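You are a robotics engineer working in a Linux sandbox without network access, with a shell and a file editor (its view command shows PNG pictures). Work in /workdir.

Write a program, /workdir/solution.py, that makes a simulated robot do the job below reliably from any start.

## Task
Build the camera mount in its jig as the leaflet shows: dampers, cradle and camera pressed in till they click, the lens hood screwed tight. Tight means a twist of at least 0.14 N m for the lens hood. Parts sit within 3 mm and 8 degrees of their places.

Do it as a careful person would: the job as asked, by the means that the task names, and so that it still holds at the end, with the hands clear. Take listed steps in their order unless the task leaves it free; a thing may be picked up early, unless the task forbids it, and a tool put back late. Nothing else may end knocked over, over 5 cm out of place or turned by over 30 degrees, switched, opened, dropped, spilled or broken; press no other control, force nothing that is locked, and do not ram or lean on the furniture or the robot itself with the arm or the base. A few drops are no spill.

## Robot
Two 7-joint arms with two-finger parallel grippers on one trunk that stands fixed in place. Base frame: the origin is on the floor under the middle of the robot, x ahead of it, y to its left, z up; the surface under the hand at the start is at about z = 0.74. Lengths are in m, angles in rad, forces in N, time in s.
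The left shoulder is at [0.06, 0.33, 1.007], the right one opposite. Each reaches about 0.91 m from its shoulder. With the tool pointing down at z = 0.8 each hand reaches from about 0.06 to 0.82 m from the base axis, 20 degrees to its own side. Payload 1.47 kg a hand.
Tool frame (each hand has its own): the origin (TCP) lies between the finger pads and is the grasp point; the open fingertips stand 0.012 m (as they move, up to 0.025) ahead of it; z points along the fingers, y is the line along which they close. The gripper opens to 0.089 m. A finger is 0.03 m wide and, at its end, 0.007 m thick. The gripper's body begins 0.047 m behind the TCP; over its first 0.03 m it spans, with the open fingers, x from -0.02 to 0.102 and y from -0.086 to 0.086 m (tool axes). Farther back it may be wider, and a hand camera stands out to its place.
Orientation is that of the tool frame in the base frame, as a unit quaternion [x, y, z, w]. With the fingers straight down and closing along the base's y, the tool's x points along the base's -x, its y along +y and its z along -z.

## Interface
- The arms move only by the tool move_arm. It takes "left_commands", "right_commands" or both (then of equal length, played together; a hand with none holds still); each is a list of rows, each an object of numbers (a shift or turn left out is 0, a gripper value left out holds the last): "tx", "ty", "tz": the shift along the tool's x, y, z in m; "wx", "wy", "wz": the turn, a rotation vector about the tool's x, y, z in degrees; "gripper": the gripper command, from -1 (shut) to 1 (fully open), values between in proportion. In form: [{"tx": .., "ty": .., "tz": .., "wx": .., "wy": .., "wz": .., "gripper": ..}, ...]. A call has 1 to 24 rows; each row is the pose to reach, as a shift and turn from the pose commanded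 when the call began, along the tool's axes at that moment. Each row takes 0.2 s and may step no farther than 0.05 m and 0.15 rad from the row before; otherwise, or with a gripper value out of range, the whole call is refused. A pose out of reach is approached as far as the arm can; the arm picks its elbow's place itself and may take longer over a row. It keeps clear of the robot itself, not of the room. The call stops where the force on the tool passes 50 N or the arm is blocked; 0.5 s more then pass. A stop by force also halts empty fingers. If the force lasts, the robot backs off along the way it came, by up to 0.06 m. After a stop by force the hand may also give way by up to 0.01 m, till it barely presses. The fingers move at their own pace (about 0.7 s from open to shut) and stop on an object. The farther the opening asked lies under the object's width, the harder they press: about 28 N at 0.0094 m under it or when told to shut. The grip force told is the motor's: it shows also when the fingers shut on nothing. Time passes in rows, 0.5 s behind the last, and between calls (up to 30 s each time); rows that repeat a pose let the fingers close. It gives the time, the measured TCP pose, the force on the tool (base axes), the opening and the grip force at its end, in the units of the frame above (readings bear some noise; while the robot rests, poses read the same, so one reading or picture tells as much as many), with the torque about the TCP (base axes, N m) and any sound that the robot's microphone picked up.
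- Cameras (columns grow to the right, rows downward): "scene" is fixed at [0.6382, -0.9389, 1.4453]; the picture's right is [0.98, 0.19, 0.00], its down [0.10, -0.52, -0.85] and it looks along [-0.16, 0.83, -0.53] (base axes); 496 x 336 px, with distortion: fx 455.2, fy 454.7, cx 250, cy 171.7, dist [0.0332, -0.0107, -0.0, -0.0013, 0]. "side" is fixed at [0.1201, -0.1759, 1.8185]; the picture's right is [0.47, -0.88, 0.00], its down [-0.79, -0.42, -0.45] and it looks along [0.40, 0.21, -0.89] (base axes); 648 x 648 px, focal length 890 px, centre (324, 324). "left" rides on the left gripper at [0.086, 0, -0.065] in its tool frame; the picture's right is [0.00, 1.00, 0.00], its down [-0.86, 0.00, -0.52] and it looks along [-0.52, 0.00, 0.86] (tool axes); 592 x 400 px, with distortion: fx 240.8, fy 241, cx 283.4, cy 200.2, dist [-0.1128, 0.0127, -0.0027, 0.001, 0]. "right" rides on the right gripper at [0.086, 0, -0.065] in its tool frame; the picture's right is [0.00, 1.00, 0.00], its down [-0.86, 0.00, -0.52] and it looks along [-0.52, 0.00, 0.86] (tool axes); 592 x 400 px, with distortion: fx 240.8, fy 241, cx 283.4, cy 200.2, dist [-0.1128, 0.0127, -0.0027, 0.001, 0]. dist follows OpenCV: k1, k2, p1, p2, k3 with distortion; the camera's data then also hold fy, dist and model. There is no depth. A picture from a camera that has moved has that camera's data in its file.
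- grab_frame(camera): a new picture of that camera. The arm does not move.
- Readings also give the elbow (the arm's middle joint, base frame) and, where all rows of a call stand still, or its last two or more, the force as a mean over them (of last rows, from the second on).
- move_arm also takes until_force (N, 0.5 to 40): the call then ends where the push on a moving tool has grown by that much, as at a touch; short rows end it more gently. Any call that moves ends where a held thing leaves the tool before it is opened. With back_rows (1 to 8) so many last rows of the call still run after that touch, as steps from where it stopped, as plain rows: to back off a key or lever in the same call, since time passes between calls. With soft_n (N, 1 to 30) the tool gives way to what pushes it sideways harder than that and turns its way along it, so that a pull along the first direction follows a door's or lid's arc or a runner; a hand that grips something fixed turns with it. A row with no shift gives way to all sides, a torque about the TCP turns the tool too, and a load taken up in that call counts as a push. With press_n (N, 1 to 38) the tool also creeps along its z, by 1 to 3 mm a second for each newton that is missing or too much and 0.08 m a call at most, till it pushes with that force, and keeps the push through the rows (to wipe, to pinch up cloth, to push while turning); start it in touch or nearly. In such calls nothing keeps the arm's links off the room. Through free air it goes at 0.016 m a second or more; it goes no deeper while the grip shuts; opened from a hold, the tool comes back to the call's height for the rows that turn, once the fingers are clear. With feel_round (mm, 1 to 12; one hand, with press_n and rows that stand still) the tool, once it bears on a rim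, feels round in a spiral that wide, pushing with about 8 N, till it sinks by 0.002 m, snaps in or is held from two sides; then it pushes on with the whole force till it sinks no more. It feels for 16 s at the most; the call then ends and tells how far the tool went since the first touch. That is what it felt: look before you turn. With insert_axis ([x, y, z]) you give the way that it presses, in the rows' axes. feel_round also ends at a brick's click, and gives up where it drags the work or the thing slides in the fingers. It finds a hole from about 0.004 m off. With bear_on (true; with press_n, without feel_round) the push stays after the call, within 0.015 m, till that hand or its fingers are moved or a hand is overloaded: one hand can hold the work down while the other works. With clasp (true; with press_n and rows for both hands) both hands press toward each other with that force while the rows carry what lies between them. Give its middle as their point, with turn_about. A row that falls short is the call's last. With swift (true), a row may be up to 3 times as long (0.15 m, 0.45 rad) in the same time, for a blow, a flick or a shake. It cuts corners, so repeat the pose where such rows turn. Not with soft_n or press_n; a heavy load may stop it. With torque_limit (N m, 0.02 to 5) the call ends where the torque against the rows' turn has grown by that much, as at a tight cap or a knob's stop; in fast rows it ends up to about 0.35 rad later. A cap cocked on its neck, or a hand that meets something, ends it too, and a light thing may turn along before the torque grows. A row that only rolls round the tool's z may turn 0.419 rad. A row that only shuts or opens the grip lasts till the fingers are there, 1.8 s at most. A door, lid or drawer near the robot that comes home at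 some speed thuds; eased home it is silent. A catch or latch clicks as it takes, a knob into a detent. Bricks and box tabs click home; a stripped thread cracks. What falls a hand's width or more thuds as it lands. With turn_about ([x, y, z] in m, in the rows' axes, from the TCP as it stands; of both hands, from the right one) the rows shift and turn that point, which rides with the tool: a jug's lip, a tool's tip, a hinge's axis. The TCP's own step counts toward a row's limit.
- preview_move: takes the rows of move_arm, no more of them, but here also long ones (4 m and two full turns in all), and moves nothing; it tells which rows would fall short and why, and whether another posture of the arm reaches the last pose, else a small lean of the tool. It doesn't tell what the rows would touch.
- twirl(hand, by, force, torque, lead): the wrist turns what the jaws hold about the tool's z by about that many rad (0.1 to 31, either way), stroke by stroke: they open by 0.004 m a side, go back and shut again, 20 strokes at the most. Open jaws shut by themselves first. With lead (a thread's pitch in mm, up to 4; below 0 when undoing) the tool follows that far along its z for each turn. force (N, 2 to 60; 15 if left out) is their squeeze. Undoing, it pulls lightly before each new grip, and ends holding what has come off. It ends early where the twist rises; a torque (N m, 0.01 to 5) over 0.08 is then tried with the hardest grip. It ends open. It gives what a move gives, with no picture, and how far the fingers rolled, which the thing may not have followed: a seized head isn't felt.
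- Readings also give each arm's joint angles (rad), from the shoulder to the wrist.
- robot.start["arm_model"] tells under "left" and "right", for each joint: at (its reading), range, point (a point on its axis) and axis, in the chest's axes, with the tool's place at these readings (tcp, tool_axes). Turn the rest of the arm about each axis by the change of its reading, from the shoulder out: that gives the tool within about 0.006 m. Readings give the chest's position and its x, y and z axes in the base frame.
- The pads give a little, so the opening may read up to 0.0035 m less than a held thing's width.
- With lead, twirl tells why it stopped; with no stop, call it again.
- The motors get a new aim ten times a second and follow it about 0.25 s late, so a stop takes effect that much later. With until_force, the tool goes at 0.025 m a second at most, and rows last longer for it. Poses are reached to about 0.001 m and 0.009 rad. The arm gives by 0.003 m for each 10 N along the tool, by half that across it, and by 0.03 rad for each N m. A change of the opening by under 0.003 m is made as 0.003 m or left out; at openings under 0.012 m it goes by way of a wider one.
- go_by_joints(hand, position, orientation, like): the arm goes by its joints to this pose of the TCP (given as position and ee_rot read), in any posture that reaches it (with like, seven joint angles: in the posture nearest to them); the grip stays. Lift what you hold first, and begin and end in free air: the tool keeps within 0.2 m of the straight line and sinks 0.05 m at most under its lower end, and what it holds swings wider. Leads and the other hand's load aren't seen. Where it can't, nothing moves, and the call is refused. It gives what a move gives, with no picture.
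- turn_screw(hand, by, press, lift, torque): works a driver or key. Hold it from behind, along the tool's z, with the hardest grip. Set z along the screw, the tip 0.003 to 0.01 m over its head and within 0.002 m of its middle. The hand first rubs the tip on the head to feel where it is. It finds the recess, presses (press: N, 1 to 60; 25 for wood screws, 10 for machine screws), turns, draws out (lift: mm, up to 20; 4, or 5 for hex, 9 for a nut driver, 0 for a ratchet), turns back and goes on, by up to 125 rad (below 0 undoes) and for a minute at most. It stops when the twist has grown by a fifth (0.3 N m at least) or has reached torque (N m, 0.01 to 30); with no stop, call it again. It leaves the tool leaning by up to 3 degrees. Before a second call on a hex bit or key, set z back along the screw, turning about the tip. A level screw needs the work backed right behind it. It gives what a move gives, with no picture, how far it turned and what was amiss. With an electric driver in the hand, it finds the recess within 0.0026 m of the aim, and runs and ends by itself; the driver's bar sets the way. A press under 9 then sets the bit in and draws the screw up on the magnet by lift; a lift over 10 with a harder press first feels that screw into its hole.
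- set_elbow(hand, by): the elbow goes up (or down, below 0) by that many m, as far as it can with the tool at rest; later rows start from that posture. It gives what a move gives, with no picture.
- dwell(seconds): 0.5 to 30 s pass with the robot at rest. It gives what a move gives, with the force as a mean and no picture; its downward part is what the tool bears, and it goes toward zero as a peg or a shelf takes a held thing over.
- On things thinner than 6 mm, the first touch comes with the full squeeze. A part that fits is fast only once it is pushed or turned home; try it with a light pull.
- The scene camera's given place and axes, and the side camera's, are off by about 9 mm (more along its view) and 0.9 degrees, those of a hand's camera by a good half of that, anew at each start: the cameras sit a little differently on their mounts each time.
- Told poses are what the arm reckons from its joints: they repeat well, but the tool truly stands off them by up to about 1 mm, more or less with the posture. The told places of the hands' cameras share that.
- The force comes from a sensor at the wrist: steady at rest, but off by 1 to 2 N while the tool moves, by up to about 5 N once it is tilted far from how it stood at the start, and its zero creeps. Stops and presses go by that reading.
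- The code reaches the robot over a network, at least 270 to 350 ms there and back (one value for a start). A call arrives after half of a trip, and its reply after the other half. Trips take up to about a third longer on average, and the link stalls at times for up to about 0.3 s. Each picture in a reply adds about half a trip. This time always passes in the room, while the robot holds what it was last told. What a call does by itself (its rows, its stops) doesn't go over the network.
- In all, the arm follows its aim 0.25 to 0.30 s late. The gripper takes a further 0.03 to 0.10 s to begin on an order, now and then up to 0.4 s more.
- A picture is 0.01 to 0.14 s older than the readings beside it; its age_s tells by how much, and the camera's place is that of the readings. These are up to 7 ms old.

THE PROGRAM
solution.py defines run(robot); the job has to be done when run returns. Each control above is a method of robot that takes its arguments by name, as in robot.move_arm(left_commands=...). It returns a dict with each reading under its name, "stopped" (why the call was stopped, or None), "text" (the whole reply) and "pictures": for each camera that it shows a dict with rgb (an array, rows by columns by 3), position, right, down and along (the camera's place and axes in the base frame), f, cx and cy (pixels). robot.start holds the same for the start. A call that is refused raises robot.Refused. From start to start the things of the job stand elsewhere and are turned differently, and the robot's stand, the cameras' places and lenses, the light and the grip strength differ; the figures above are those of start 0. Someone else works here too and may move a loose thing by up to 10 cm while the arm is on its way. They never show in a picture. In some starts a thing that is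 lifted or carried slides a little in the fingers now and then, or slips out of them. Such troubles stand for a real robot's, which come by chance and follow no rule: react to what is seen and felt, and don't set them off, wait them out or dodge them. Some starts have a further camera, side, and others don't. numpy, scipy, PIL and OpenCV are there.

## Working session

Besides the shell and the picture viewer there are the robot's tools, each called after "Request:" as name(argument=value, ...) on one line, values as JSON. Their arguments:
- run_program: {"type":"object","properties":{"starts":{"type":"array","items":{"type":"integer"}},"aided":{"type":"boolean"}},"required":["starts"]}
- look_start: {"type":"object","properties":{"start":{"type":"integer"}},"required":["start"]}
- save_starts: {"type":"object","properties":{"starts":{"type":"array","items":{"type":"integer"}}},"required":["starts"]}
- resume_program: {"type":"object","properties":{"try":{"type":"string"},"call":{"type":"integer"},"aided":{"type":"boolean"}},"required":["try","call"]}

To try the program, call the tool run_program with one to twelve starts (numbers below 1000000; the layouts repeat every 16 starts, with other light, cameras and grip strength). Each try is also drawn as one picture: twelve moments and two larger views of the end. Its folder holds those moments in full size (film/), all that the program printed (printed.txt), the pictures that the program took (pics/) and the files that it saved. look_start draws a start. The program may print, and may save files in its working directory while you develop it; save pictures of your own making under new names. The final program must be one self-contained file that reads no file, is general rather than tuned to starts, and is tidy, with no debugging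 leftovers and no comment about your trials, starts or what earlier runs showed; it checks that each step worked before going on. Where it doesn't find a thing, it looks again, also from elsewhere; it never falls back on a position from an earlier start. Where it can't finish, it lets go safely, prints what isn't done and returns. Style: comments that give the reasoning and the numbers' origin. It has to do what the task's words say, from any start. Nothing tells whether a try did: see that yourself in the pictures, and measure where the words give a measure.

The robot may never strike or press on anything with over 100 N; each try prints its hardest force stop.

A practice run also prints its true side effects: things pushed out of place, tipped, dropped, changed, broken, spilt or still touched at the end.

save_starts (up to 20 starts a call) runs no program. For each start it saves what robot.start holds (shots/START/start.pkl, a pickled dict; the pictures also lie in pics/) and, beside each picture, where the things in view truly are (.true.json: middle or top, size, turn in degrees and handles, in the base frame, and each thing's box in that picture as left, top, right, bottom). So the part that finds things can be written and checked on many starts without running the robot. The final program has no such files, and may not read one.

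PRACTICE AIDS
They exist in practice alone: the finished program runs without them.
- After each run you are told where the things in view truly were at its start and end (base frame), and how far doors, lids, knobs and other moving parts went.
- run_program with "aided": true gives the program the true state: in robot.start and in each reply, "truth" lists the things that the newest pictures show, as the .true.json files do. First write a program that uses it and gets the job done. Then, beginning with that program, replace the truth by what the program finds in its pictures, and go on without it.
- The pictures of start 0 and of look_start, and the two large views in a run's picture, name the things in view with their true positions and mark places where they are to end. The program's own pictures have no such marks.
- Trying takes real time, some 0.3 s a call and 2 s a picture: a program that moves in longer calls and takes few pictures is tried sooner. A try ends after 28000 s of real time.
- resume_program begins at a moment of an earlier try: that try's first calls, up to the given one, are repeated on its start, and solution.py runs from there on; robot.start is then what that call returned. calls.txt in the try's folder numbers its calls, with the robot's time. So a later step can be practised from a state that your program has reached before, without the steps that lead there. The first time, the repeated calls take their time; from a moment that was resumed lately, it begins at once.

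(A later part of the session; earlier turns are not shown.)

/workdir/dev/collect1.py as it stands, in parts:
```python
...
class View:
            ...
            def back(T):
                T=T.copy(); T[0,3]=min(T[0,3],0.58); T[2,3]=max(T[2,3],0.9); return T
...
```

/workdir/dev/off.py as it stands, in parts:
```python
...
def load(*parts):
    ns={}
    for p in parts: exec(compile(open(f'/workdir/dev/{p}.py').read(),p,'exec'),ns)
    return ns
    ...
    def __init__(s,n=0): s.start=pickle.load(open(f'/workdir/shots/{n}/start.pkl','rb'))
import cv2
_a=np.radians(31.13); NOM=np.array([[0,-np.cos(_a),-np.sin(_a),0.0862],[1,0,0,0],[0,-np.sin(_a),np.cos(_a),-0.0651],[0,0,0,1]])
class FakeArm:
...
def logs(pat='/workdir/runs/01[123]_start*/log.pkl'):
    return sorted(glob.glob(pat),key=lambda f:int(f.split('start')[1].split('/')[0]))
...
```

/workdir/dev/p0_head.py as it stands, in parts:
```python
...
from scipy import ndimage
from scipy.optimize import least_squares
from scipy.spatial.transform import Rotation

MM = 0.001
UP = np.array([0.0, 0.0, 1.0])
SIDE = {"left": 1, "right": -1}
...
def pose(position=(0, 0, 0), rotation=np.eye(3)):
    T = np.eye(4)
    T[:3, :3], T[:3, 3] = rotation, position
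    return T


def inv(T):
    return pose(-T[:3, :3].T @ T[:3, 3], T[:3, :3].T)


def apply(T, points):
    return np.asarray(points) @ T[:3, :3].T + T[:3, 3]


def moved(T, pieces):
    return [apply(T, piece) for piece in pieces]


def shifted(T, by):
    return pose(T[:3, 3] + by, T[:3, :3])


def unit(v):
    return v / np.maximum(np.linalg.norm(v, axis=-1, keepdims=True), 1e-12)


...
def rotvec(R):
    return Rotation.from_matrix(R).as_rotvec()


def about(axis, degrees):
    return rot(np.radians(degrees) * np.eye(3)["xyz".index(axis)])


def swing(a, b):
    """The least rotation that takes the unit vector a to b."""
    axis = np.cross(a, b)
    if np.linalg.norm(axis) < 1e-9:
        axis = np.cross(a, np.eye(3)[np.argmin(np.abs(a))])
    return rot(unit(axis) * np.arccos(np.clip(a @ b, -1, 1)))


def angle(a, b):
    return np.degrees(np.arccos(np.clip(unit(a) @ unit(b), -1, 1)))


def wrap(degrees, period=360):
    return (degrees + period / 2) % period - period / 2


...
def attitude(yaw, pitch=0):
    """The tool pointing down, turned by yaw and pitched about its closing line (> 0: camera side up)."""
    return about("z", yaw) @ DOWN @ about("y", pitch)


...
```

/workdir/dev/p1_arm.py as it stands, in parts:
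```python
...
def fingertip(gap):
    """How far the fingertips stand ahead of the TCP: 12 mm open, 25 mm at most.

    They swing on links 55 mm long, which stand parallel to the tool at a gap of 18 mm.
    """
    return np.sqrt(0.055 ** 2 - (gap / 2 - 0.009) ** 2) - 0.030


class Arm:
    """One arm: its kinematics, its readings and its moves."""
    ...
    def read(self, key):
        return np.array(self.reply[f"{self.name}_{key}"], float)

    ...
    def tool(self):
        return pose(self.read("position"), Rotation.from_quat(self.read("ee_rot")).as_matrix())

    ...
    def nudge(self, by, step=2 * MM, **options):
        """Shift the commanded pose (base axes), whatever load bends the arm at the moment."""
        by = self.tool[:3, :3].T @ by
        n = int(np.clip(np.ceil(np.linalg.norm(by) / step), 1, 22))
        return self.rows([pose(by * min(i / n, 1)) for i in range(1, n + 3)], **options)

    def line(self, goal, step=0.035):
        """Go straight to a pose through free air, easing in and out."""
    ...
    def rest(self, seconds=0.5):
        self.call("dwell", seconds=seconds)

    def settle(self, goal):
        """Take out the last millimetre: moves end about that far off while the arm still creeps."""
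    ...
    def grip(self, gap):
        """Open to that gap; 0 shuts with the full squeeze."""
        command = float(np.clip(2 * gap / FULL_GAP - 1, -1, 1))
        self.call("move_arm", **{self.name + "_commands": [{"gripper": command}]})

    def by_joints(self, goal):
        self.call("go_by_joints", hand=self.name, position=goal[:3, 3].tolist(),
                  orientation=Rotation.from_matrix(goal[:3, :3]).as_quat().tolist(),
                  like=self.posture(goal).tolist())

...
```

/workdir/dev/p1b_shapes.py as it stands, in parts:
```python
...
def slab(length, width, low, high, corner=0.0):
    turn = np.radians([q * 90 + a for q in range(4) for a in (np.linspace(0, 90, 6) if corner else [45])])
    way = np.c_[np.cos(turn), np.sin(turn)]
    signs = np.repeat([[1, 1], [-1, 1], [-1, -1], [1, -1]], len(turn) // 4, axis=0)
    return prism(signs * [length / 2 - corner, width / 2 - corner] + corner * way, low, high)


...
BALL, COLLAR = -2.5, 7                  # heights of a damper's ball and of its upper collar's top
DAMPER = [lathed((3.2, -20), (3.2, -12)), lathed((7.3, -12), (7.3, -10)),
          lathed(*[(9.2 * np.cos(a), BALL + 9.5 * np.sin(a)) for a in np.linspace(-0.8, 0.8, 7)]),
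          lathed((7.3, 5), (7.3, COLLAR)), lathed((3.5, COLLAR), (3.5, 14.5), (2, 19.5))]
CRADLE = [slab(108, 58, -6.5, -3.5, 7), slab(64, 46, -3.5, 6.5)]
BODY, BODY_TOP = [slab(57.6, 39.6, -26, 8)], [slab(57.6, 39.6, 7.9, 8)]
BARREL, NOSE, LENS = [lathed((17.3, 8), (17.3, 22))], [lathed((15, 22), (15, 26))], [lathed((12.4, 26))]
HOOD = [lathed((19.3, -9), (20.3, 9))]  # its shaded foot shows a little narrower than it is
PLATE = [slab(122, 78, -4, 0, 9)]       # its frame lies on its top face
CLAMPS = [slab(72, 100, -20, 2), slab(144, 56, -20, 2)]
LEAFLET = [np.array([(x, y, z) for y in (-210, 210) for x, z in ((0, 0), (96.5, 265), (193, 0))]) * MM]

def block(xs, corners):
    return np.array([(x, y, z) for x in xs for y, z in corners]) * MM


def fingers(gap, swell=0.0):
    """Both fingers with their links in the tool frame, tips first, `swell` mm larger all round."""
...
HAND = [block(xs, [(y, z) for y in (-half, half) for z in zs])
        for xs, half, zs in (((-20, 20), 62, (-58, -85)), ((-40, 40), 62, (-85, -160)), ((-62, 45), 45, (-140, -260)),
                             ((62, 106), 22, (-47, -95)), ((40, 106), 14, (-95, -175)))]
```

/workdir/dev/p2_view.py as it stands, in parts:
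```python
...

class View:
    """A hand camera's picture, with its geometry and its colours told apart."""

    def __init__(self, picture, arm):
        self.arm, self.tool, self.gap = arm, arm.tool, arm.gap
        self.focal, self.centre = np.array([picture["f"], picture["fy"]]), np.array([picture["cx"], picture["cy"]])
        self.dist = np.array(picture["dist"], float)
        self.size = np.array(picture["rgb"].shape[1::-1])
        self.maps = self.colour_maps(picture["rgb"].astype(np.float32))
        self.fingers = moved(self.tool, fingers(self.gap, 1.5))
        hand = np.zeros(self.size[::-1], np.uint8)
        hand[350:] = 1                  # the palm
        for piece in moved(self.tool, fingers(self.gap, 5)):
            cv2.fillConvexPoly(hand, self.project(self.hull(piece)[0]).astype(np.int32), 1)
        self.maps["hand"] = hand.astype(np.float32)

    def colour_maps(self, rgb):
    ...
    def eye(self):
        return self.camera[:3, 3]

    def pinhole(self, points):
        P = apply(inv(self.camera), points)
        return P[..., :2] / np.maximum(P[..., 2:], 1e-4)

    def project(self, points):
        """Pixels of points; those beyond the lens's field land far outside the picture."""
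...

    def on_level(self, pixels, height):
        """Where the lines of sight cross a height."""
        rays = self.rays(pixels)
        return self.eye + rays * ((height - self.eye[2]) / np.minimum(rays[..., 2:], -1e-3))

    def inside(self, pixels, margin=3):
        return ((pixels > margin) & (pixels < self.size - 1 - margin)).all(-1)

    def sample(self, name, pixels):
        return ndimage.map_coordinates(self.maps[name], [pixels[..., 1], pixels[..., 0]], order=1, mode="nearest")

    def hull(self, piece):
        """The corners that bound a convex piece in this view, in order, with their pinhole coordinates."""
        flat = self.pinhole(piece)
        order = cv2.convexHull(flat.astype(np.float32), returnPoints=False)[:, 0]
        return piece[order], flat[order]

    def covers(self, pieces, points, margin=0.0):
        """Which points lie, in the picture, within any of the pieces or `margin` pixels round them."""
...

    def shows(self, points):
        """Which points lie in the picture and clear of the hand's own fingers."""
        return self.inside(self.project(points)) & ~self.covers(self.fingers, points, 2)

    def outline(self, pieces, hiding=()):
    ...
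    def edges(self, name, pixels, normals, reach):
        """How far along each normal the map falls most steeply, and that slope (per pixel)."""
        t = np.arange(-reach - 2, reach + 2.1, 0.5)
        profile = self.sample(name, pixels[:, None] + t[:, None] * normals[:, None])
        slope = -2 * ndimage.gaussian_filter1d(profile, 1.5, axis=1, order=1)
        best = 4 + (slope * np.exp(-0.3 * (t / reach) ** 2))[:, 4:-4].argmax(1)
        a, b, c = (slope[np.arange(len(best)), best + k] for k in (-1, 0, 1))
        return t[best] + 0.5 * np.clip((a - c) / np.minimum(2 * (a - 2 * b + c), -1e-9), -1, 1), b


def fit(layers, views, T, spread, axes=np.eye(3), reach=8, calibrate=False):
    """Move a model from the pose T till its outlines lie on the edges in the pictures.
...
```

View /tmp/a.png

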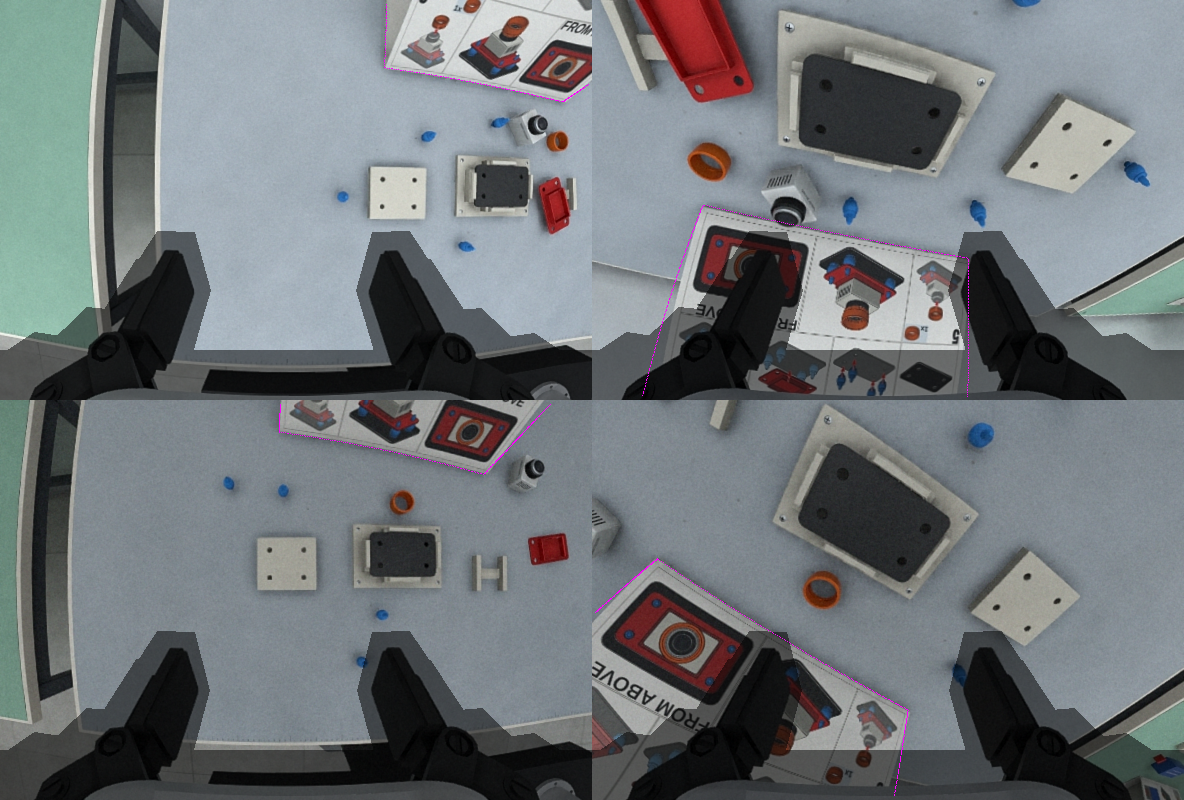

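```bash
cd /workdir; cat > /tmp/t2.py <<'EOF'
import sys,time; sys.path.insert(0,'/workdir/dev')
from off import *
ns=load('p0_head','p1_arm','p1b_shapes','p2_view','p3_table');globals().update(ns)
np.set_printoptions(suppress=True,linewidth=200)
cal=pickle.load(open('/workdir/dev/cal2.pkl','rb')); ims=[]
for f in logs()[1:]:
    things,arms,V=read(f,View)
    tr=[t for t in things if t['name']=='mount leaflet']
    if not tr: continue
    for h,a in arms.items(): a.mount=cal[f,h][0]
    L=pose(np.r_[tr[0]['centre'][:2],0.74],about('z',tr[0]['yaw']+90))@pose([-.0965,0,0])
    L2,s3=fit([('pale',LEAFLET,[])],[v for v in V if v.tag in('survey','calib')],L,(10,10,.01,.01,6,3),axes=L[:3,:3])
    D=inv(L)@L2; print((D[:3,3]*1e3).round(1),np.degrees(rotvec(D[:3,:3])).round(1),round(s3,2))
EOF
python3 /tmp/t2.py
cat > dev/probe2.py <<'EOF'
np.set_printoptions(suppress=True,precision=4,linewidth=200)
def run(robot):
    A={h:Arm(robot,h) for h in SIDE}; a=A['left']
    def park(a): return pose((0.42,a.side*0.66,1.08),attitude(180+a.side*40))
    for b in A.values(): b.by_joints(park(b))
    a.rest()
    def truth(near):
        r=robot.grab_frame(camera='left'); D=[t for t in r['truth'] if t['name']=='rubber damper']
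        if D: t=min(D,key=lambda t:np.linalg.norm(np.array(t['centre'])-near)); print('   truth',t['centre'],t['tilt'],t['foot_top_z'])
    def st(tag): print(tag,a.tool[:3,3],'F',a.force,'gap',a.gap,a.read('grip_force'),a.reply.get('heard'),a.reply['stopped'])
    for src,hole,pitch in (((0.529,0.206),(0.561,0.133),0),((0.655,0.236),(0.599,0.133),15)):
        R=attitude(200,pitch); c=np.array([0,0,fingertip(0.007)-0.0005])
        lift=0.0065*np.sin(np.radians(pitch))
        G=lambda xy,z:pose(np.r_[xy,z+lift]-R@c,R)
        a.line(G(src,0.83)); a.grip(0.026); a.line(G(src,0.79),0.02); a.settle(G(src,0.7685)); st('down')
        a.grip(0); a.rest(); st('shut'); truth(np.r_[src,.76])
        a.line(G(src,0.835),0.02); a.line(G(hole,0.835)); a.line(G(hole,0.80),0.02); a.settle(G(hole,0.797)); st('over'); truth(np.r_[hole,.79])
        f0=a.force
        for i in range(22):
            n=len(a.sounds); d=a.force-f0
            a.nudge(np.array([0,0,-0.002 if d[2]<2 else -0.0015])+np.r_[d[:2],0]*0.00025); 
            print('  ',(a.tool[:3,3]-G(hole,0.785)[:3,3])*1e3,a.force-f0,a.gap,a.reply.get('heard'))
            if len(a.sounds)>n or (a.force-f0)[2]>27: break
        a.nudge(np.array([0,0,0.008])); st('relaxed')
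        a.grip(0.02); a.line(G(hole,0.84),0.02); a.rest(); truth(np.r_[hole,.78])
EOF
cat dev/p0_head.py dev/p1_arm.py dev/probe2.py > solution.py
```

```text
[ 1.7 -2.5  0. ] [-0.   7.4 -0.1] 0.63
[4.7 0.  0. ] [-0.   5.2 -0.1] 0.56
[ 4.2 -2.6  0. ] [-0.   6.3  0.5] 0.61
[ 5.1 -2.4  0. ] [-0.   5.4  0.4] 0.65
[ 5.7 -1.2  0. ] [-0.   6.4  0.3] 0.78
[ 4.5 -1.1  0. ] [-0.   5.9  0.2] 0.57
[2.4 1.5 0. ] [0.  6.3 0. ] 0.68
```

Request:
run_program(starts=[0], aided=true)

```text
start 0: the program ran to its end; ended at 119 s after 83 calls; force stops 0; side effects: none; picture: runs/014_start0/film.png
truly, at the start (base frame, m): rubber damper middle [0.655, 0.236, 0.76], turned 63.0 degrees; rubber damper middle [0.431, 0.067, 0.76], turned 152.0 degrees; rubber damper middle [0.742, 0.134, 0.76], turned 13.0 degrees; rubber damper middle [0.529, 0.206, 0.76], turned 10.0 degrees; camera cradle middle [0.561, -0.197, 0.747], turned -65.0 degrees; mapping camera middle [0.672, -0.07, 0.766], turned 32.0 degrees; lens hood middle [0.463, 0.139, 0.749], turned -135.0 degrees; damper holder middle [0.565, 0.295, 0.747], turned -90.0 degrees; hanger plate middle [0.58, 0.09, 0.764], turned -90.0 degrees; cradle rest middle [0.55, -0.1, 0.747], turned -90.0 degrees
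truly, at the end (base frame, m): rubber damper middle [0.598, 0.133, 0.778], turned 62.0 degrees; rubber damper middle [0.431, 0.067, 0.76], turned 152.0 degrees; rubber damper middle [0.742, 0.134, 0.76], turned 13.0 degrees; rubber damper middle [0.56, 0.133, 0.778], turned 9.0 degrees; camera cradle middle [0.561, -0.197, 0.747], turned -65.0 degrees; mapping camera middle [0.672, -0.07, 0.766], turned 32.0 degrees; lens hood middle [0.463, 0.139, 0.749], turned -135.0 degrees; hanger plate middle [0.58, 0.09, 0.764], turned -89.0 degrees; damper holder middle [0.565, 0.295, 0.747], turned -90.0 degrees; cradle rest middle [0.55, -0.1, 0.747], turned -90.0 degrees; mount leaflet middle [0.874, 0.148, 0.873], turned -88.0 degrees
down [0.529  0.2056 0.7921] F [ 0.07 -0.01 -0.01] gap 0.0255 0.1 None None
shut [0.529  0.2057 0.7921] F [0.03 0.   0.  ] gap 0.0067 27.0 None None
   truth [0.529, 0.206, 0.76] 0 [0.74, 0.78]
over [0.5611 0.1327 0.8209] F [-0.06  0.03  0.07] gap 0.0067 27.7 None None
   truth [0.561, 0.133, 0.789] 1 [0.769, 0.809]
   [ 0.2    -0.4     9.4757] [-0.1  -0.02 -0.04] 0.0067 None
   [ 0.1    -0.4     7.4757] [-0.09  0.09 -0.02] 0.0067 None
   [ 0.2    -0.3     5.4757] [-0.03  0.16  0.18] 0.0073 None
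   [-0.5    -0.4     3.4757] [0.32 0.26 0.08] 0.0073 None
   [-0.3    -0.9     2.1757] [-0.06  0.29  0.98] 0.0073 None
   [-0.1    -1.      2.0757] [-1.09  0.7   4.07] 0.0073 None
   [ 0.1    -0.8     2.0757] [-1.55  0.11  5.61] 0.0073 None
   [ 0.1    -0.8     1.9757] [-1.57  0.6   8.39] 0.0073 None
   [ 0.2    -0.8     1.9757] [-2.3   0.94 10.2 ] 0.0073 None
   [ 0.2    -0.9     1.8757] [-2.47  1.51 13.03] 0.0073 None
   [ 0.2    -0.8     1.7757] [-2.61  0.82 14.34] 0.0073 None
   [-0.2    -0.3     0.6757] [-3.29  1.46 16.2 ] 0.0073 snap
relaxed [0.5604 0.1331 0.8099] F [ 2.56 -1.44  1.62] gap 0.0073 28.0 None None
   truth [0.561, 0.133, 0.778] 0 [0.758, 0.798]
down [0.6494 0.2335 0.7937] F [-0.66  0.1  -0.33] gap 0.026 0.0 None None
shut [0.6494 0.2334 0.7936] F [-0.66  0.06 -0.32] gap 0.0067 28.2 None None
   truth [0.655, 0.236, 0.76] 1 [0.74, 0.78]
over [0.5929 0.1311 0.822 ] F [-0.44  0.03 -0.34] gap 0.0073 27.6 None None
   truth [0.599, 0.133, 0.788] 1 [0.768, 0.809]
   [-0.1084  0.3444  9.9188] [ 0.08  0.03 -0.08] 0.0073 None
   [0.1916 0.1444 8.0188] [ 0.14  0.05 -0.04] 0.0073 None
   [-0.3084  0.6444  6.3188] [ 0.66 -0.48  0.21] 0.0073 None
   [-0.5084  0.5444  3.8188] [ 0.21 -0.16  0.1 ] 0.0073 None
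   [-0.3084  0.4444  2.8188] [-0.14  0.21  2.02] 0.0073 None
   [-0.2084  0.3444  2.7188] [-0.59  0.5   4.25] 0.0073 None
   [0.0916 0.3444 2.7188] [-0.84  0.59  6.73] 0.0073 None
   [0.0916 0.2444 2.7188] [-0.71  0.37  7.93] 0.0073 None
   [0.1916 0.2444 2.6188] [-2.    0.97 10.76] 0.0073 None
   [0.0916 0.1444 2.6188] [-1.71  1.46 12.26] 0.0073 None
   [0.0916 0.2444 2.5188] [-1.93  0.86 13.3 ] 0.0073 None
   [-0.1084  0.5444  1.5188] [-3.66  1.71 15.47] 0.0073 snap
relaxed [0.5928 0.1316 0.8116] F [ 3.45 -1.74  1.1 ] gap 0.0073 28.1 None None
   truth [0.598, 0.133, 0.778] 0 [0.758, 0.798]
```

```bash
cd /workdir; python3 - <<'EOF'
s=open('dev/p1b_shapes.py').read()
a=s.index("CLAMPS = "); b=s.index("def block")
s=s[:a]+'''CLAMPS = [slab(72, 100, -20, 2), slab(144, 56, -20, 2)]     # where the jig hides the plate's edge
JIG = [slab(144, 100, -26, 2), slab(158, 104, -26, -20)]
PLATE_HEIGHT = 25.5 * MM
# The leaflet is a tent; its frame lies in the middle of its front foot, x pointing back.
LEAFLET = [np.array([(x, y, z) for y in (-210, 210) for x, z in ((0, 0), (128, 265), (189, 0))]) * MM]


def leaflet_steps(swell):
    """The leaflet as a stair of boxes, `swell` mm larger all round."""
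    return [block((z * 128 / 265 - swell, 189 + swell), [(-210 - swell, 0), (210 + swell, z + 10 + swell),
                                                         (210 + swell, 0), (-210 - swell, z + 10 + swell)])
            for z in range(0, 265, 10)]


'''+s[b:]+'''

def skin(pieces, spacing):
    """Points all over the boxes that bound the pieces."""
    points = []
    for piece in pieces:
        ticks = [np.linspace(a, b, int((b - a) / spacing) + 2) for a, b in zip(piece.min(0), piece.max(0))]
        grid = np.stack(np.meshgrid(*ticks, indexing="ij"), -1)
        shell = np.ones(grid.shape[:3], bool)
        shell[1:-1, 1:-1, 1:-1] = False
        points.append(grid[shell])
    return np.vstack(points)


@functools.lru_cache
def hand_skin(gap_mm):
    return np.vstack([skin(fingers(gap_mm * MM), 4 * MM), skin(HAND, 9 * MM)])
'''
open('dev/p1b_shapes.py','w').write(s)
s=open('dev/p0_head.py').read()
s=s.replace("import cv2\n","import functools\nimport itertools\nfrom dataclasses import dataclass\n\nimport cv2\n").replace("from scipy.optimize import least_squares\n","")
open('dev/p0_head.py','w').write(s)
s=open('dev/p2_view.py').read()
s=s.replace('''    def on_level(self, pixels, height):
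        """Where the lines of sight cross a height."""
        rays = self.rays(pixels)
        return self.eye + rays * ((height - self.eye[2]) / np.minimum(rays[..., 2:], -1e-3))

''','')
s=s.replace('''        hand = np.zeros(self.size[::-1], np.uint8)
        hand[350:] = 1                  # the palm
        for piece in moved(self.tool, fingers(self.gap, 5)):
            cv2.fillConvexPoly(hand, self.project(self.hull(piece)[0]).astype(np.int32), 1)
        self.maps["hand"] = hand.astype(np.float32)
''','''        self.hand = self.mask(moved(self.tool, fingers(self.gap, 4)))
        self.hand[350:] = True          # the palm
''')
s=s.replace('''    def sample(self, name, pixels):
        return ndimage.map_coordinates(self.maps[name], [pixels[..., 1], pixels[..., 0]], order=1, mode="nearest")
''','''    @staticmethod
    def sample(image, pixels, order=1):
        return ndimage.map_coordinates(image, [pixels[..., 1], pixels[..., 0]], order=order, mode="nearest")
''')
s=s.replace("self.sample(name, pixels[:, None]","self.sample(self.maps[name], pixels[:, None]")
s=s.replace('''    def shows(self, points):
        """Which points lie in the picture and clear of the hand's own fingers."""
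        return self.inside(self.project(points)) & ~self.covers(self.fingers, points, 2)
''','''    def mask(self, pieces, margin=0):
        """The pixels that the pieces fill, and `margin` more round them."""
        filled = np.zeros(self.size[::-1], np.uint8)
        for piece in pieces:
            corners = self.hull(piece)[0]
            # Straight edges are bent by the lens, so each is drawn in eight parts.
            rim = np.linspace(corners, np.roll(corners, -1, 0), 8, endpoint=False, axis=1).reshape(-1, 3)
            cv2.fillPoly(filled, [np.clip(np.round(self.project(rim)), -3e4, 3e4).astype(np.int32)], 1)
        return cv2.dilate(filled, disc(margin)) > 0

    def tallest(self):
        """For each pixel, how tall (mm) a thing of its colour can be; thin fringes of mixed colour are left out."""
        warmth, light, tall = self.maps["warmth"], self.maps["light"], np.zeros(self.size[::-1], np.float32)
        coloured = (self.maps["red"] > 0.3) | (self.maps["blue"] > 0.35)
        for height, radius, mask in ((14, 1, warmth > 0.06), (19, 0, self.maps["orange"] > 0.3), (41, 0, coloured),
                                     (53, 3, ((warmth > 0.045) & (warmth < 0.125)) | ((light < 0.4) & ~coloured))):
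            tall[cv2.morphologyEx(mask.astype(np.uint8), cv2.MORPH_OPEN, disc(radius)) > 0] = height
        return tall
''')
s=s.replace('''class View:''','''def disc(radius):
    return cv2.getStructuringElement(cv2.MORPH_ELLIPSE, (2 * int(radius) + 1,) * 2)


class View:''')
s=s.replace('''        P = apply(inv(self.camera), points)
        return P[..., :2] / np.maximum(P[..., 2:], 1e-4)''','''        P = apply(inv(self.camera), points)
        return P[..., :2] / np.maximum(P[..., 2:], 1e-3)''')
open('dev/p2_view.py','w').write(s)
EOF
cat > dev/p3_table.py <<'EOF'


# ---------------------------------------------------------------- the table

CELL = 2 * MM
GRID = np.stack(np.meshgrid(np.arange(0.27, 1.13, CELL), np.arange(-0.56, 0.56, CELL), indexing="ij"), -1)


def cell_of(points):
    index = np.round((np.asarray(points)[..., :2] - GRID[0, 0]) / CELL).astype(int)
    return np.clip(index, 0, np.array(GRID.shape[:2]) - 1)


def charts(views, images, unseen, height, cells=GRID):
    """One image of each view laid on a level plane, masked where that view shows nothing of use."""
    points, layers = np.dstack([cells, np.full(cells.shape[:2], height)]), []
    for view, image, blind in zip(views, images, unseen):
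        pixels = view.project(points)
        layers.append(np.ma.array(view.sample(image, pixels, 0),
                                  mask=~view.inside(pixels) | view.sample(view.hand | blind, pixels, 0)))
    return np.ma.stack(layers)


def find_rectangle(views, name, height, hiding, inner, outer, yaws):
    """The pose at which a map is highest within `inner` against the rest of `outer`, and by how much.

    Both rectangles are given as (from x, to x, half y).
    """
    image = charts(views, [view.maps[name] for view in views], [view.mask(hiding, 4) for view in views], height)
    image = np.clip(image.mean(0).filled(0), 0, 1)
    n = int(np.hypot(np.abs(outer[:2]).max(), outer[2]) / CELL)
    offsets, best = np.moveaxis(np.mgrid[-n:n + 1, -n:n + 1], 0, -1) * CELL, (None, -1)
    for yaw in yaws:
        x, y = np.moveaxis(offsets @ about("z", yaw)[:2, :2], -1, 0)
        core, whole = ((x > a) & (x < b) & (np.abs(y) < half) for a, b, half in (inner, outer))
        rim = whole & ~core
        match = cv2.filter2D(image, -1, core / core.sum() - rim / rim.sum(), borderType=cv2.BORDER_CONSTANT)
        if match.max() > best[1]:
            best = pose(np.r_[GRID.reshape(-1, 2)[match.argmax()], height], about("z", yaw)), match.max()
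    return best


class Table:
    """How high things stand over the table, and what room that leaves a hand."""

    MARGINS = (2, 4, 6, 9, 12)          # mm

    def __init__(self):
        self.level = 0.74               # as the robot's sheet has it, till the plate is measured
        self.loose = np.zeros(GRID.shape[:2], np.float32)       # heights in mm, from pictures
        self.set_solids([])

    def set_solids(self, pieces):
        """Enter the things whose shape and place are known."""
        self.solid = np.zeros_like(self.loose)
        for piece in sorted(pieces, key=lambda piece: piece[:, 2].max()):
            corners = cv2.convexHull(cell_of(piece)[:, ::-1].astype(np.int32))
            cv2.fillConvexPoly(self.solid, corners, (piece[:, 2].max() - self.level) / MM)
        self.swell()

    def swell(self):
        self.heights = np.maximum(self.loose, self.solid)
        swollen = [cv2.dilate(self.heights, disc(margin * MM / CELL + 0.5)) for margin in self.MARGINS]
        self.swollen = [np.where(h > 0, self.level + (h + margin) * MM, 0) for h, margin in zip(swollen, self.MARGINS)]

    def note(self, views, known, centre=None, without=()):
        """Carve the loose things' heights from views: a spot is taken if all see a thing there that may be so tall.

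        Where the `known` solids hide the table, the old heights stay.  `without` is the thing to be picked.
        """
        window = np.s_[:, :] if centre is None else tuple(np.s_[max(i - 90, 0):i + 90] for i in cell_of(centre))
        unseen = [view.mask(known, 3) for view in views]
        images = [np.where(view.mask(without, 3), 99, view.tallest()) for view in views]
        old, new = self.loose[window], 0
        for height in (3, 13, 18, 26, 33, 40, 46, 52):
            tall = charts(views, images, unseen, self.level + height * MM, GRID[window])
            taken = ((tall.min(0) >= height) & (tall.min(0) < 99)).filled(False)
            new = np.where(np.where(tall.count(0) > 1, taken, old > height), height + 1, new)
        self.loose[window] = cv2.morphologyEx(new.astype(np.float32), cv2.MORPH_OPEN, np.ones((2, 2)), anchor=(0, 0))
        self.swell()

    def room(self, points):
        """The margin in mm (12 at most) that points keep from all things; 0 if under 2, or if they touch the table."""
        if points[:, 2].min() < self.level + 1.2 * MM:
            return 0
        index, room = tuple(cell_of(points).T), 0
        for margin, tops in zip(self.MARGINS, self.swollen):
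            if (points[:, 2] < tops[index]).any():
                break
            room = margin
        return room

    def free_spots(self, radius):
        """Places with no thing within that radius, 20 mm apart."""
        distance = ndimage.distance_transform_edt(self.heights == 0) * CELL
        return GRID[::10, ::10][distance[::10, ::10] > radius]
EOF
sed -i 's/cv2.morphologyEx(new.astype(np.float32), cv2.MORPH_OPEN, np.ones((2, 2)), anchor=(0, 0))/ndimage.grey_opening(new, size=(2, 2))/' dev/p3_table.py
cat > dev/p4_parts.py <<'EOF'


# ---------------------------------------------------------------- the parts

@dataclass
class Grasp:
    tool: np.ndarray                    # the tool's pose in the part's frame
    gap: float                          # what the shut fingers read
    opening: float
    cost: float
    use: str                            # "fit": it can be fitted so; "pass": handed over; "shift": only moved


def grasp(yaw, pitch, point, gap, slack, cost, use, across=0.0, depth=0.0):
    """A grasp with `point` of the part `depth` behind the fingertips and `across` off their middle (all mm)."""
    R = attitude(yaw, pitch)
    on_pads = [across * MM, 0, fingertip(gap * MM) - depth * MM]
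    return Grasp(pose(np.multiply(point, MM) - R @ on_pads, R), gap * MM, (gap + slack) * MM, cost, use)


def corner_drop(pitch):
    """How much lower (mm) than its middle the corner of a pitched fingertip, 30 mm wide, lies."""
    return 15 * abs(np.sin(np.radians(pitch)))


@dataclass
class Kind:
    name: str
    colour: str                         # the map in which it is sought
    area: tuple                         # least and most of that colour which it shows, mm2
    patch: float                        # height of that patch's middle in the part's frame, mm
    layers: list                        # for fit()
    solid: list
    turn: int                           # it is the same when turned about its z by this
    rests: list                         # orientations to try in a fit
    grasps: list
    sure: float                         # a fit with a smaller share of its outline on edges is not it
    lead_in: float                      # how far over its seat it first meets its counterpart

    @property
    def turns(self):
        return [pose(rotation=about("z", yaw)) for yaw in range(0, 360, self.turn)]


def upright(step=180):
    return [about("z", yaw) for yaw in range(0, 180, step)]


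def on_its_side(step):
    return [about("z", yaw) @ about("y", 90) for yaw in range(0, 360, step)]


# A standing damper is held by its upper stem with the fingertips 2 mm over the collar, which then
# takes the push.  A lying one is held by the ball, 9.5 mm off the pads' middle so that the stem
# stands free for the other hand; where that leaves no room, anyhow, to lay it in the open first.
DAMPER_GRASPS = (
    [grasp(0, pitch, (0, 0, COLLAR + 2 + 6.4 * np.tan(np.radians(abs(pitch)))), 7, 17, abs(pitch) / 8, "fit")
     for pitch in (0, 10, -10, 20, -20, 30, -30)]
    + [grasp(0, side * 90 + tilt, (0, 0, BALL), 17.8, 12, cost + abs(tilt) / 5, "pass" if across > 0 else "shift",
             across=-side * across, depth=depth)
       for side in (1, -1) for across in (9.5, 0, -9.5)
       for tilt, depth, cost in ((0, 6.5, 0), (0, 3.5, 3), (12, 3.5, 1), (-12, 3.5, 1))]
    + [Grasp(grasp(0, 0, (0, 0, 0), 39.5, 12, 0, "", across=across, depth=6.5).tool, 39.5 * MM, 51 * MM, 6, "shift")
       for across in ()])
# The cradle is held across its pocket, the fingertips 2 mm over the flange.
CRADLE_GRASPS = [grasp(0, pitch, (0, 0, -1.5 + corner_drop(pitch)), 45.1, 13, abs(pitch) / 4, "fit")
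                 for pitch in (0, 8, -8, 16, -16)]
# The camera is held across its body, the fingertips 6 mm over where the cradle's walls will be.
CAMERA_GRASPS = [grasp(yaw, pitch, (0, 0, -10 + corner_drop(pitch)), gap, 14, abs(pitch) / 6 + (gap > 50), "fit")
                 for yaw, gap in ((0, 40), (90, 58)) for pitch in (0, 10, -10, 20, -20, 30, -30, 38, -38)]
# The hood can only be screwed by a tool that stands on its axis.
HOOD_GRASPS = [grasp(0, pitch, (0, 0, -5.5 + corner_drop(pitch)), 40.4, 14, abs(pitch) / 8, "shift" if pitch else "fit")
               for pitch in (0, 12, -12, 22, -22, 32, -32)]

DAMPERS = Kind("damper", "blue", (130, 700), BALL, [("blue", DAMPER, [])], DAMPER, 15,
               upright() + on_its_side(30), DAMPER_GRASPS, 0.75, 8 * MM)
CRADLES = Kind("cradle", "red", (2500, 9000), -3.5, [("red", CRADLE, [])], CRADLE, 180,
               upright(15), CRADLE_GRASPS, 0.7, 13 * MM)
CAMERAS = Kind("camera", "dark", (550, 2000), 18,
               [("dark", LENS, []), ("dark", BARREL, NOSE), ("pale", BODY, BARREL + NOSE),
                ("light", BODY_TOP, BARREL + NOSE)], BODY + BARREL + NOSE, 180,
               upright(15), CAMERA_GRASPS, 0.5, 10 * MM)
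HOODS = Kind("lens hood", "orange", (300, 2000), 0, [("orange", HOOD, [])], HOOD, 15,
             upright() + on_its_side(30)[:6], HOOD_GRASPS, 0.6, 2 * MM)


def patches(kind, view, level, known):
    """Lines of sight to the patches of a kind's colour and size that show whole and are no known thing."""
    mask = (view.maps[kind.colour] > (0.72 if kind is CAMERAS else 0.4)).astype(np.uint8)
    pixel = (view.eye[2] - level - 30 * MM) / view.focal[0] / MM
    if kind is CAMERAS:                 # bridge the bright ring round the lens; drop holes and the plate's rim
        mask = cv2.morphologyEx(mask, cv2.MORPH_CLOSE, disc(2.5 / pixel + 1))
        mask = cv2.morphologyEx(mask, cv2.MORPH_OPEN, disc(8 / pixel))
    count, labels, stats, _ = cv2.connectedComponentsWithStats(mask)
    cut = set(labels[view.hand]) | set(labels[[0, -1]].ravel()) | set(labels[:, [0, -1]].ravel())
    rays = []
    for label in set(np.flatnonzero(stats[:, cv2.CC_STAT_AREA] > 15)) - cut - {0}:
        rim = cv2.convexHull(np.argwhere(labels == label)[:, ::-1].astype(np.int32))[:, 0]
        sight = view.rays(rim)
        if len(rim) < 3 or sight[:, 2].max() > -0.2:
            continue
        moments = cv2.moments(((level + 20 * MM - view.eye[2]) * sight[:, :2] / sight[:, 2:] / MM).astype(np.float32))
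        if not moments["m00"]:
            continue
        ray = unit(np.array([moments["m10"] / moments["m00"] * MM, moments["m01"] / moments["m00"] * MM,
                             level + 20 * MM - view.eye[2]]))
        area = moments["m00"] * -ray[2]
        if kind.area[0] < area < kind.area[1] * 1.6 and not view.covers(known, view.eye + ray * 0.1):
            rays.append(ray)
    return rays


def sightings(kind, views, level, known):
    """The points in which lines of sight to a kind's patches meet, those that most views agree on first."""
    lines = [(view.eye, ray) for view in views for ray in patches(kind, view, level, known)]
    tolerance = (3 + np.sqrt(kind.area[0]) / 5) * MM
    found = []
    while len(lines) > 1:
        eyes, rays = (np.array(column) for column in zip(*lines))
        across = np.eye(3) - rays[:, :, None] * rays[:, None]
        options = []
        for i, j in itertools.combinations(range(len(lines)), 2):
            if angle(rays[i], rays[j]) > 10 and np.linalg.norm(eyes[i] - eyes[j]) > 0.02:
                point = np.linalg.solve(across[i] + across[j], across[i] @ eyes[i] + across[j] @ eyes[j])
                agree = np.linalg.norm(np.einsum("nij,nj->ni", across, point - eyes), axis=1) < tolerance
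                if agree[i] and agree[j] and -0.01 < point[2] - level < 0.13:
                    options.append((agree.sum() - (point[2] - level), agree))    # of equals, the lower one
        if not options:
            break
        agree = max(options, key=lambda option: option[0])[1]
        found.append(np.linalg.solve(across[agree].sum(0), np.einsum("nij,nj->i", across[agree], eyes[agree])))
        lines = [line for line, used in zip(lines, agree) if not used]
    return found


def lowest(kind, P):
    return min(apply(P, piece)[:, 2].min() for piece in kind.solid)


def measure(kind, views, point, level):
    """The pose of the part whose patch lies at `point`, or None if it has not the part's shape."""
    best, score = None, 0
    for R in kind.rests:
        P, share = fit(kind.layers, views, pose(point - R[:, 2] * kind.patch * MM, R), (6, 6, 5, 6, 6, 15),
                       reach=14 if kind is CRADLES else 8)
        if share > score:
            best, score = P, share
        if score > 0.95:
            break
    if score < kind.sure:
        return None
    # What is within a few degrees of level is taken as level, and then as on the table if within 3 mm of it.
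    tilt, slack = angle(best[:3, 2], UP), 3 if kind is CRADLES else 9
    if abs(wrap(tilt, 90)) < slack:
        axis = UP if tilt < 45 else unit(best[:3, 2] * [1, 1, 0])
        best = pose(best[:3, 3], swing(best[:3, 2], axis) @ best[:3, :3])
        if tilt > 45 and kind.turn < 180:
            best[:3, :3] = np.array([-UP, np.cross(UP, axis), axis]).T
        gap = lowest(kind, best) - level
        best = shifted(best, -UP * gap) if abs(gap) < 3 * MM else best
        best = fit(kind.layers, views, best, (3, 3, 0.3 if abs(gap) < 3 * MM else 3, 0.01, 0.01, 3), reach=4)[0]
    return best
EOF
cat > /tmp/t2.py <<'EOF'
import sys,time; sys.path.insert(0,'/workdir/dev')
from off import *
ns=load('p0_head','p1_arm','p1b_shapes','p2_view','p3_table','p4_parts');globals().update(ns)
np.set_printoptions(suppress=True,linewidth=200)
cal=pickle.load(open('/workdir/dev/cal2.pkl','rb')); ims=[]
K={'rubber damper':DAMPERS,'lens hood':HOODS,'camera cradle':CRADLES,'mapping camera':CAMERAS};E={k:[] for k in K}
for f in logs():
    things,arms,V=read(f,View); S=[v for v in V if v.tag=='survey']; t0=time.time()
    L,s=find_rectangle(S,'pale',0.74,[],(0,.04,.21),(-.02,.04,.235),range(-45,46,3))
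    for h,a in arms.items(): a.mount=cal[f,h][0]
    A=[v for v in V if v.tag in('survey','calib')]
    L,s3=fit([('pale',LEAFLET,[])],A,L,(15,15,.01,.01,.01,4),reach=12)
    P=cal[f,'left'][1]; level=(P[2,3]+cal[f,'right'][1][2,3])/2-PLATE_HEIGHT; known=moved(L,LEAFLET)
    out=[]
    for n,k in K.items():
        F=sightings(k,A,level,known); T=np.array([t['centre'] for t in things if t['name']==n])
        out.append(f"{len(F)}/{len(T)} "+' '.join('%.0f'%(np.linalg.norm(T[:,:2]-p[:2],axis=1).min()*1e3) for p in F))
    print(f[-14:-8],' | '.join(out),round(time.time()-t0,1))
    for tag in dict.fromkeys(v.tag for v in V if v.tag[0]=='close'):
        vs=[v for v in V if v.tag==tag]; t=[t for t in things if tuple(t['centre'])==tag[2]][0]; k=K[t['name']]; t0=time.time()
        F=sightings(k,vs,level,known)
        if not F: print('  none',tag); continue
        p=min(F,key=lambda p:np.linalg.norm(p-t['centre'])); T=measure(k,vs,p,level)
        if T is None: print('  nofit',tag); continue
        yaw=wrap(np.degrees(np.arctan2(T[1,0],T[0,0]))-t['yaw'],180) if k.turn==180 else 0
        e=np.r_[(T[:3,3]-t['centre'])*1e3,angle(T[:3,2],UP)-t['tilt'],yaw,fit(k.layers,vs,T,(.1,)*6,reach=2)[1],time.time()-t0]; E[t['name']].append(e)
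        if abs(e[:5]).max()>2: print('  ',tag[1],t['centre'],e.round(2))
for k in K: print(k,len(E[k]),np.median(E[k],0).round(2),np.std(E[k],0).round(2),np.min(E[k],0)[-2].round(2))
EOF
python3 /tmp/t2.py
```

```text
start0 4/4 1 1 1 1 | 1/1 1 | 1/1 1 | 2/1 0 298 2.5
start2 4/4 1 1 2 3 | 1/1 1 | 1/1 3 | 1/1 4 2.4
tart35 4/4 1 1 1 2 | 1/1 0 | 1/1 1 | 2/1 1 97 2.2
tart52 4/4 1 2 2 2 | 1/1 2 | 1/1 1 | 3/1 279 1 165 2.2
tart69 4/4 1 0 1 1 | 1/1 2 | 1/1 1 | 2/1 1 262 2.2
tart87 5/4 1 1 1 1 294 | 1/1 1 | 1/1 3 | 2/1 0 579 2.0
  none ('close', 'mapping camera', (np.float64(0.777), np.float64(-0.197), np.float64(0.766)))
art106 4/4 1 1 1 2 | 1/1 2 | 1/1 2 | 2/1 458 0 2.3
art123 4/4 2 1 1 1 | 1/1 1 | 1/1 1 | 2/1 1 286 2.3
   rubber damper [0.744, -0.143, 0.76] [ 0.62 -0.27  2.06  0.    0.    1.    0.34]
art140 4/4 0 0 1 1 | 1/1 0 | 1/1 0 | 3/1 466 1 149 2.2
art158 4/4 1 1 0 1 | 1/1 1 | 1/1 1 | 3/1 1 220 347 2.1
   rubber damper [0.567, 0.315, 0.76] [0.92 0.06 2.05 0.   0.   1.   0.32]
art168 4/4 1 1 1 1 | 1/1 2 | 1/1 1 | 2/1 511 1 2.1
art189 4/4 2 2 2 2 | 1/1 2 | 1/1 1 | 2/1 3 237 2.1
   rubber damper [0.69, 0.198, 0.76] [-1.6  -2.62  0.85  0.    0.    1.    0.34]
   rubber damper [0.737, 0.011, 0.76] [-1.44 -2.2  -0.28  0.    0.    1.    0.35]
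   rubber damper [0.756, 0.139, 0.76] [-1.48 -3.06  0.15  0.    0.    1.    0.36]
rubber damper 48 [-0.04 -0.27  1.31  0.    0.    1.    0.32] [0.62 0.77 0.5  0.   0.   0.01 0.29] 0.94
lens hood 12 [-0.07  0.06  1.03  0.    0.    0.73  0.43] [0.52 0.51 0.48 0.   0.   0.03 0.03] 0.69
camera cradle 12 [ 0.02  0.15  0.84  0.   -0.17  1.    0.26] [0.65 0.77 0.62 0.34 0.31 0.   0.19] 1.0
mapping camera 11 [ 0.19 -0.21  1.38  0.    0.04  0.87  2.45] [0.55 0.79 0.51 0.   0.23 0.02 0.16] 0.84
```

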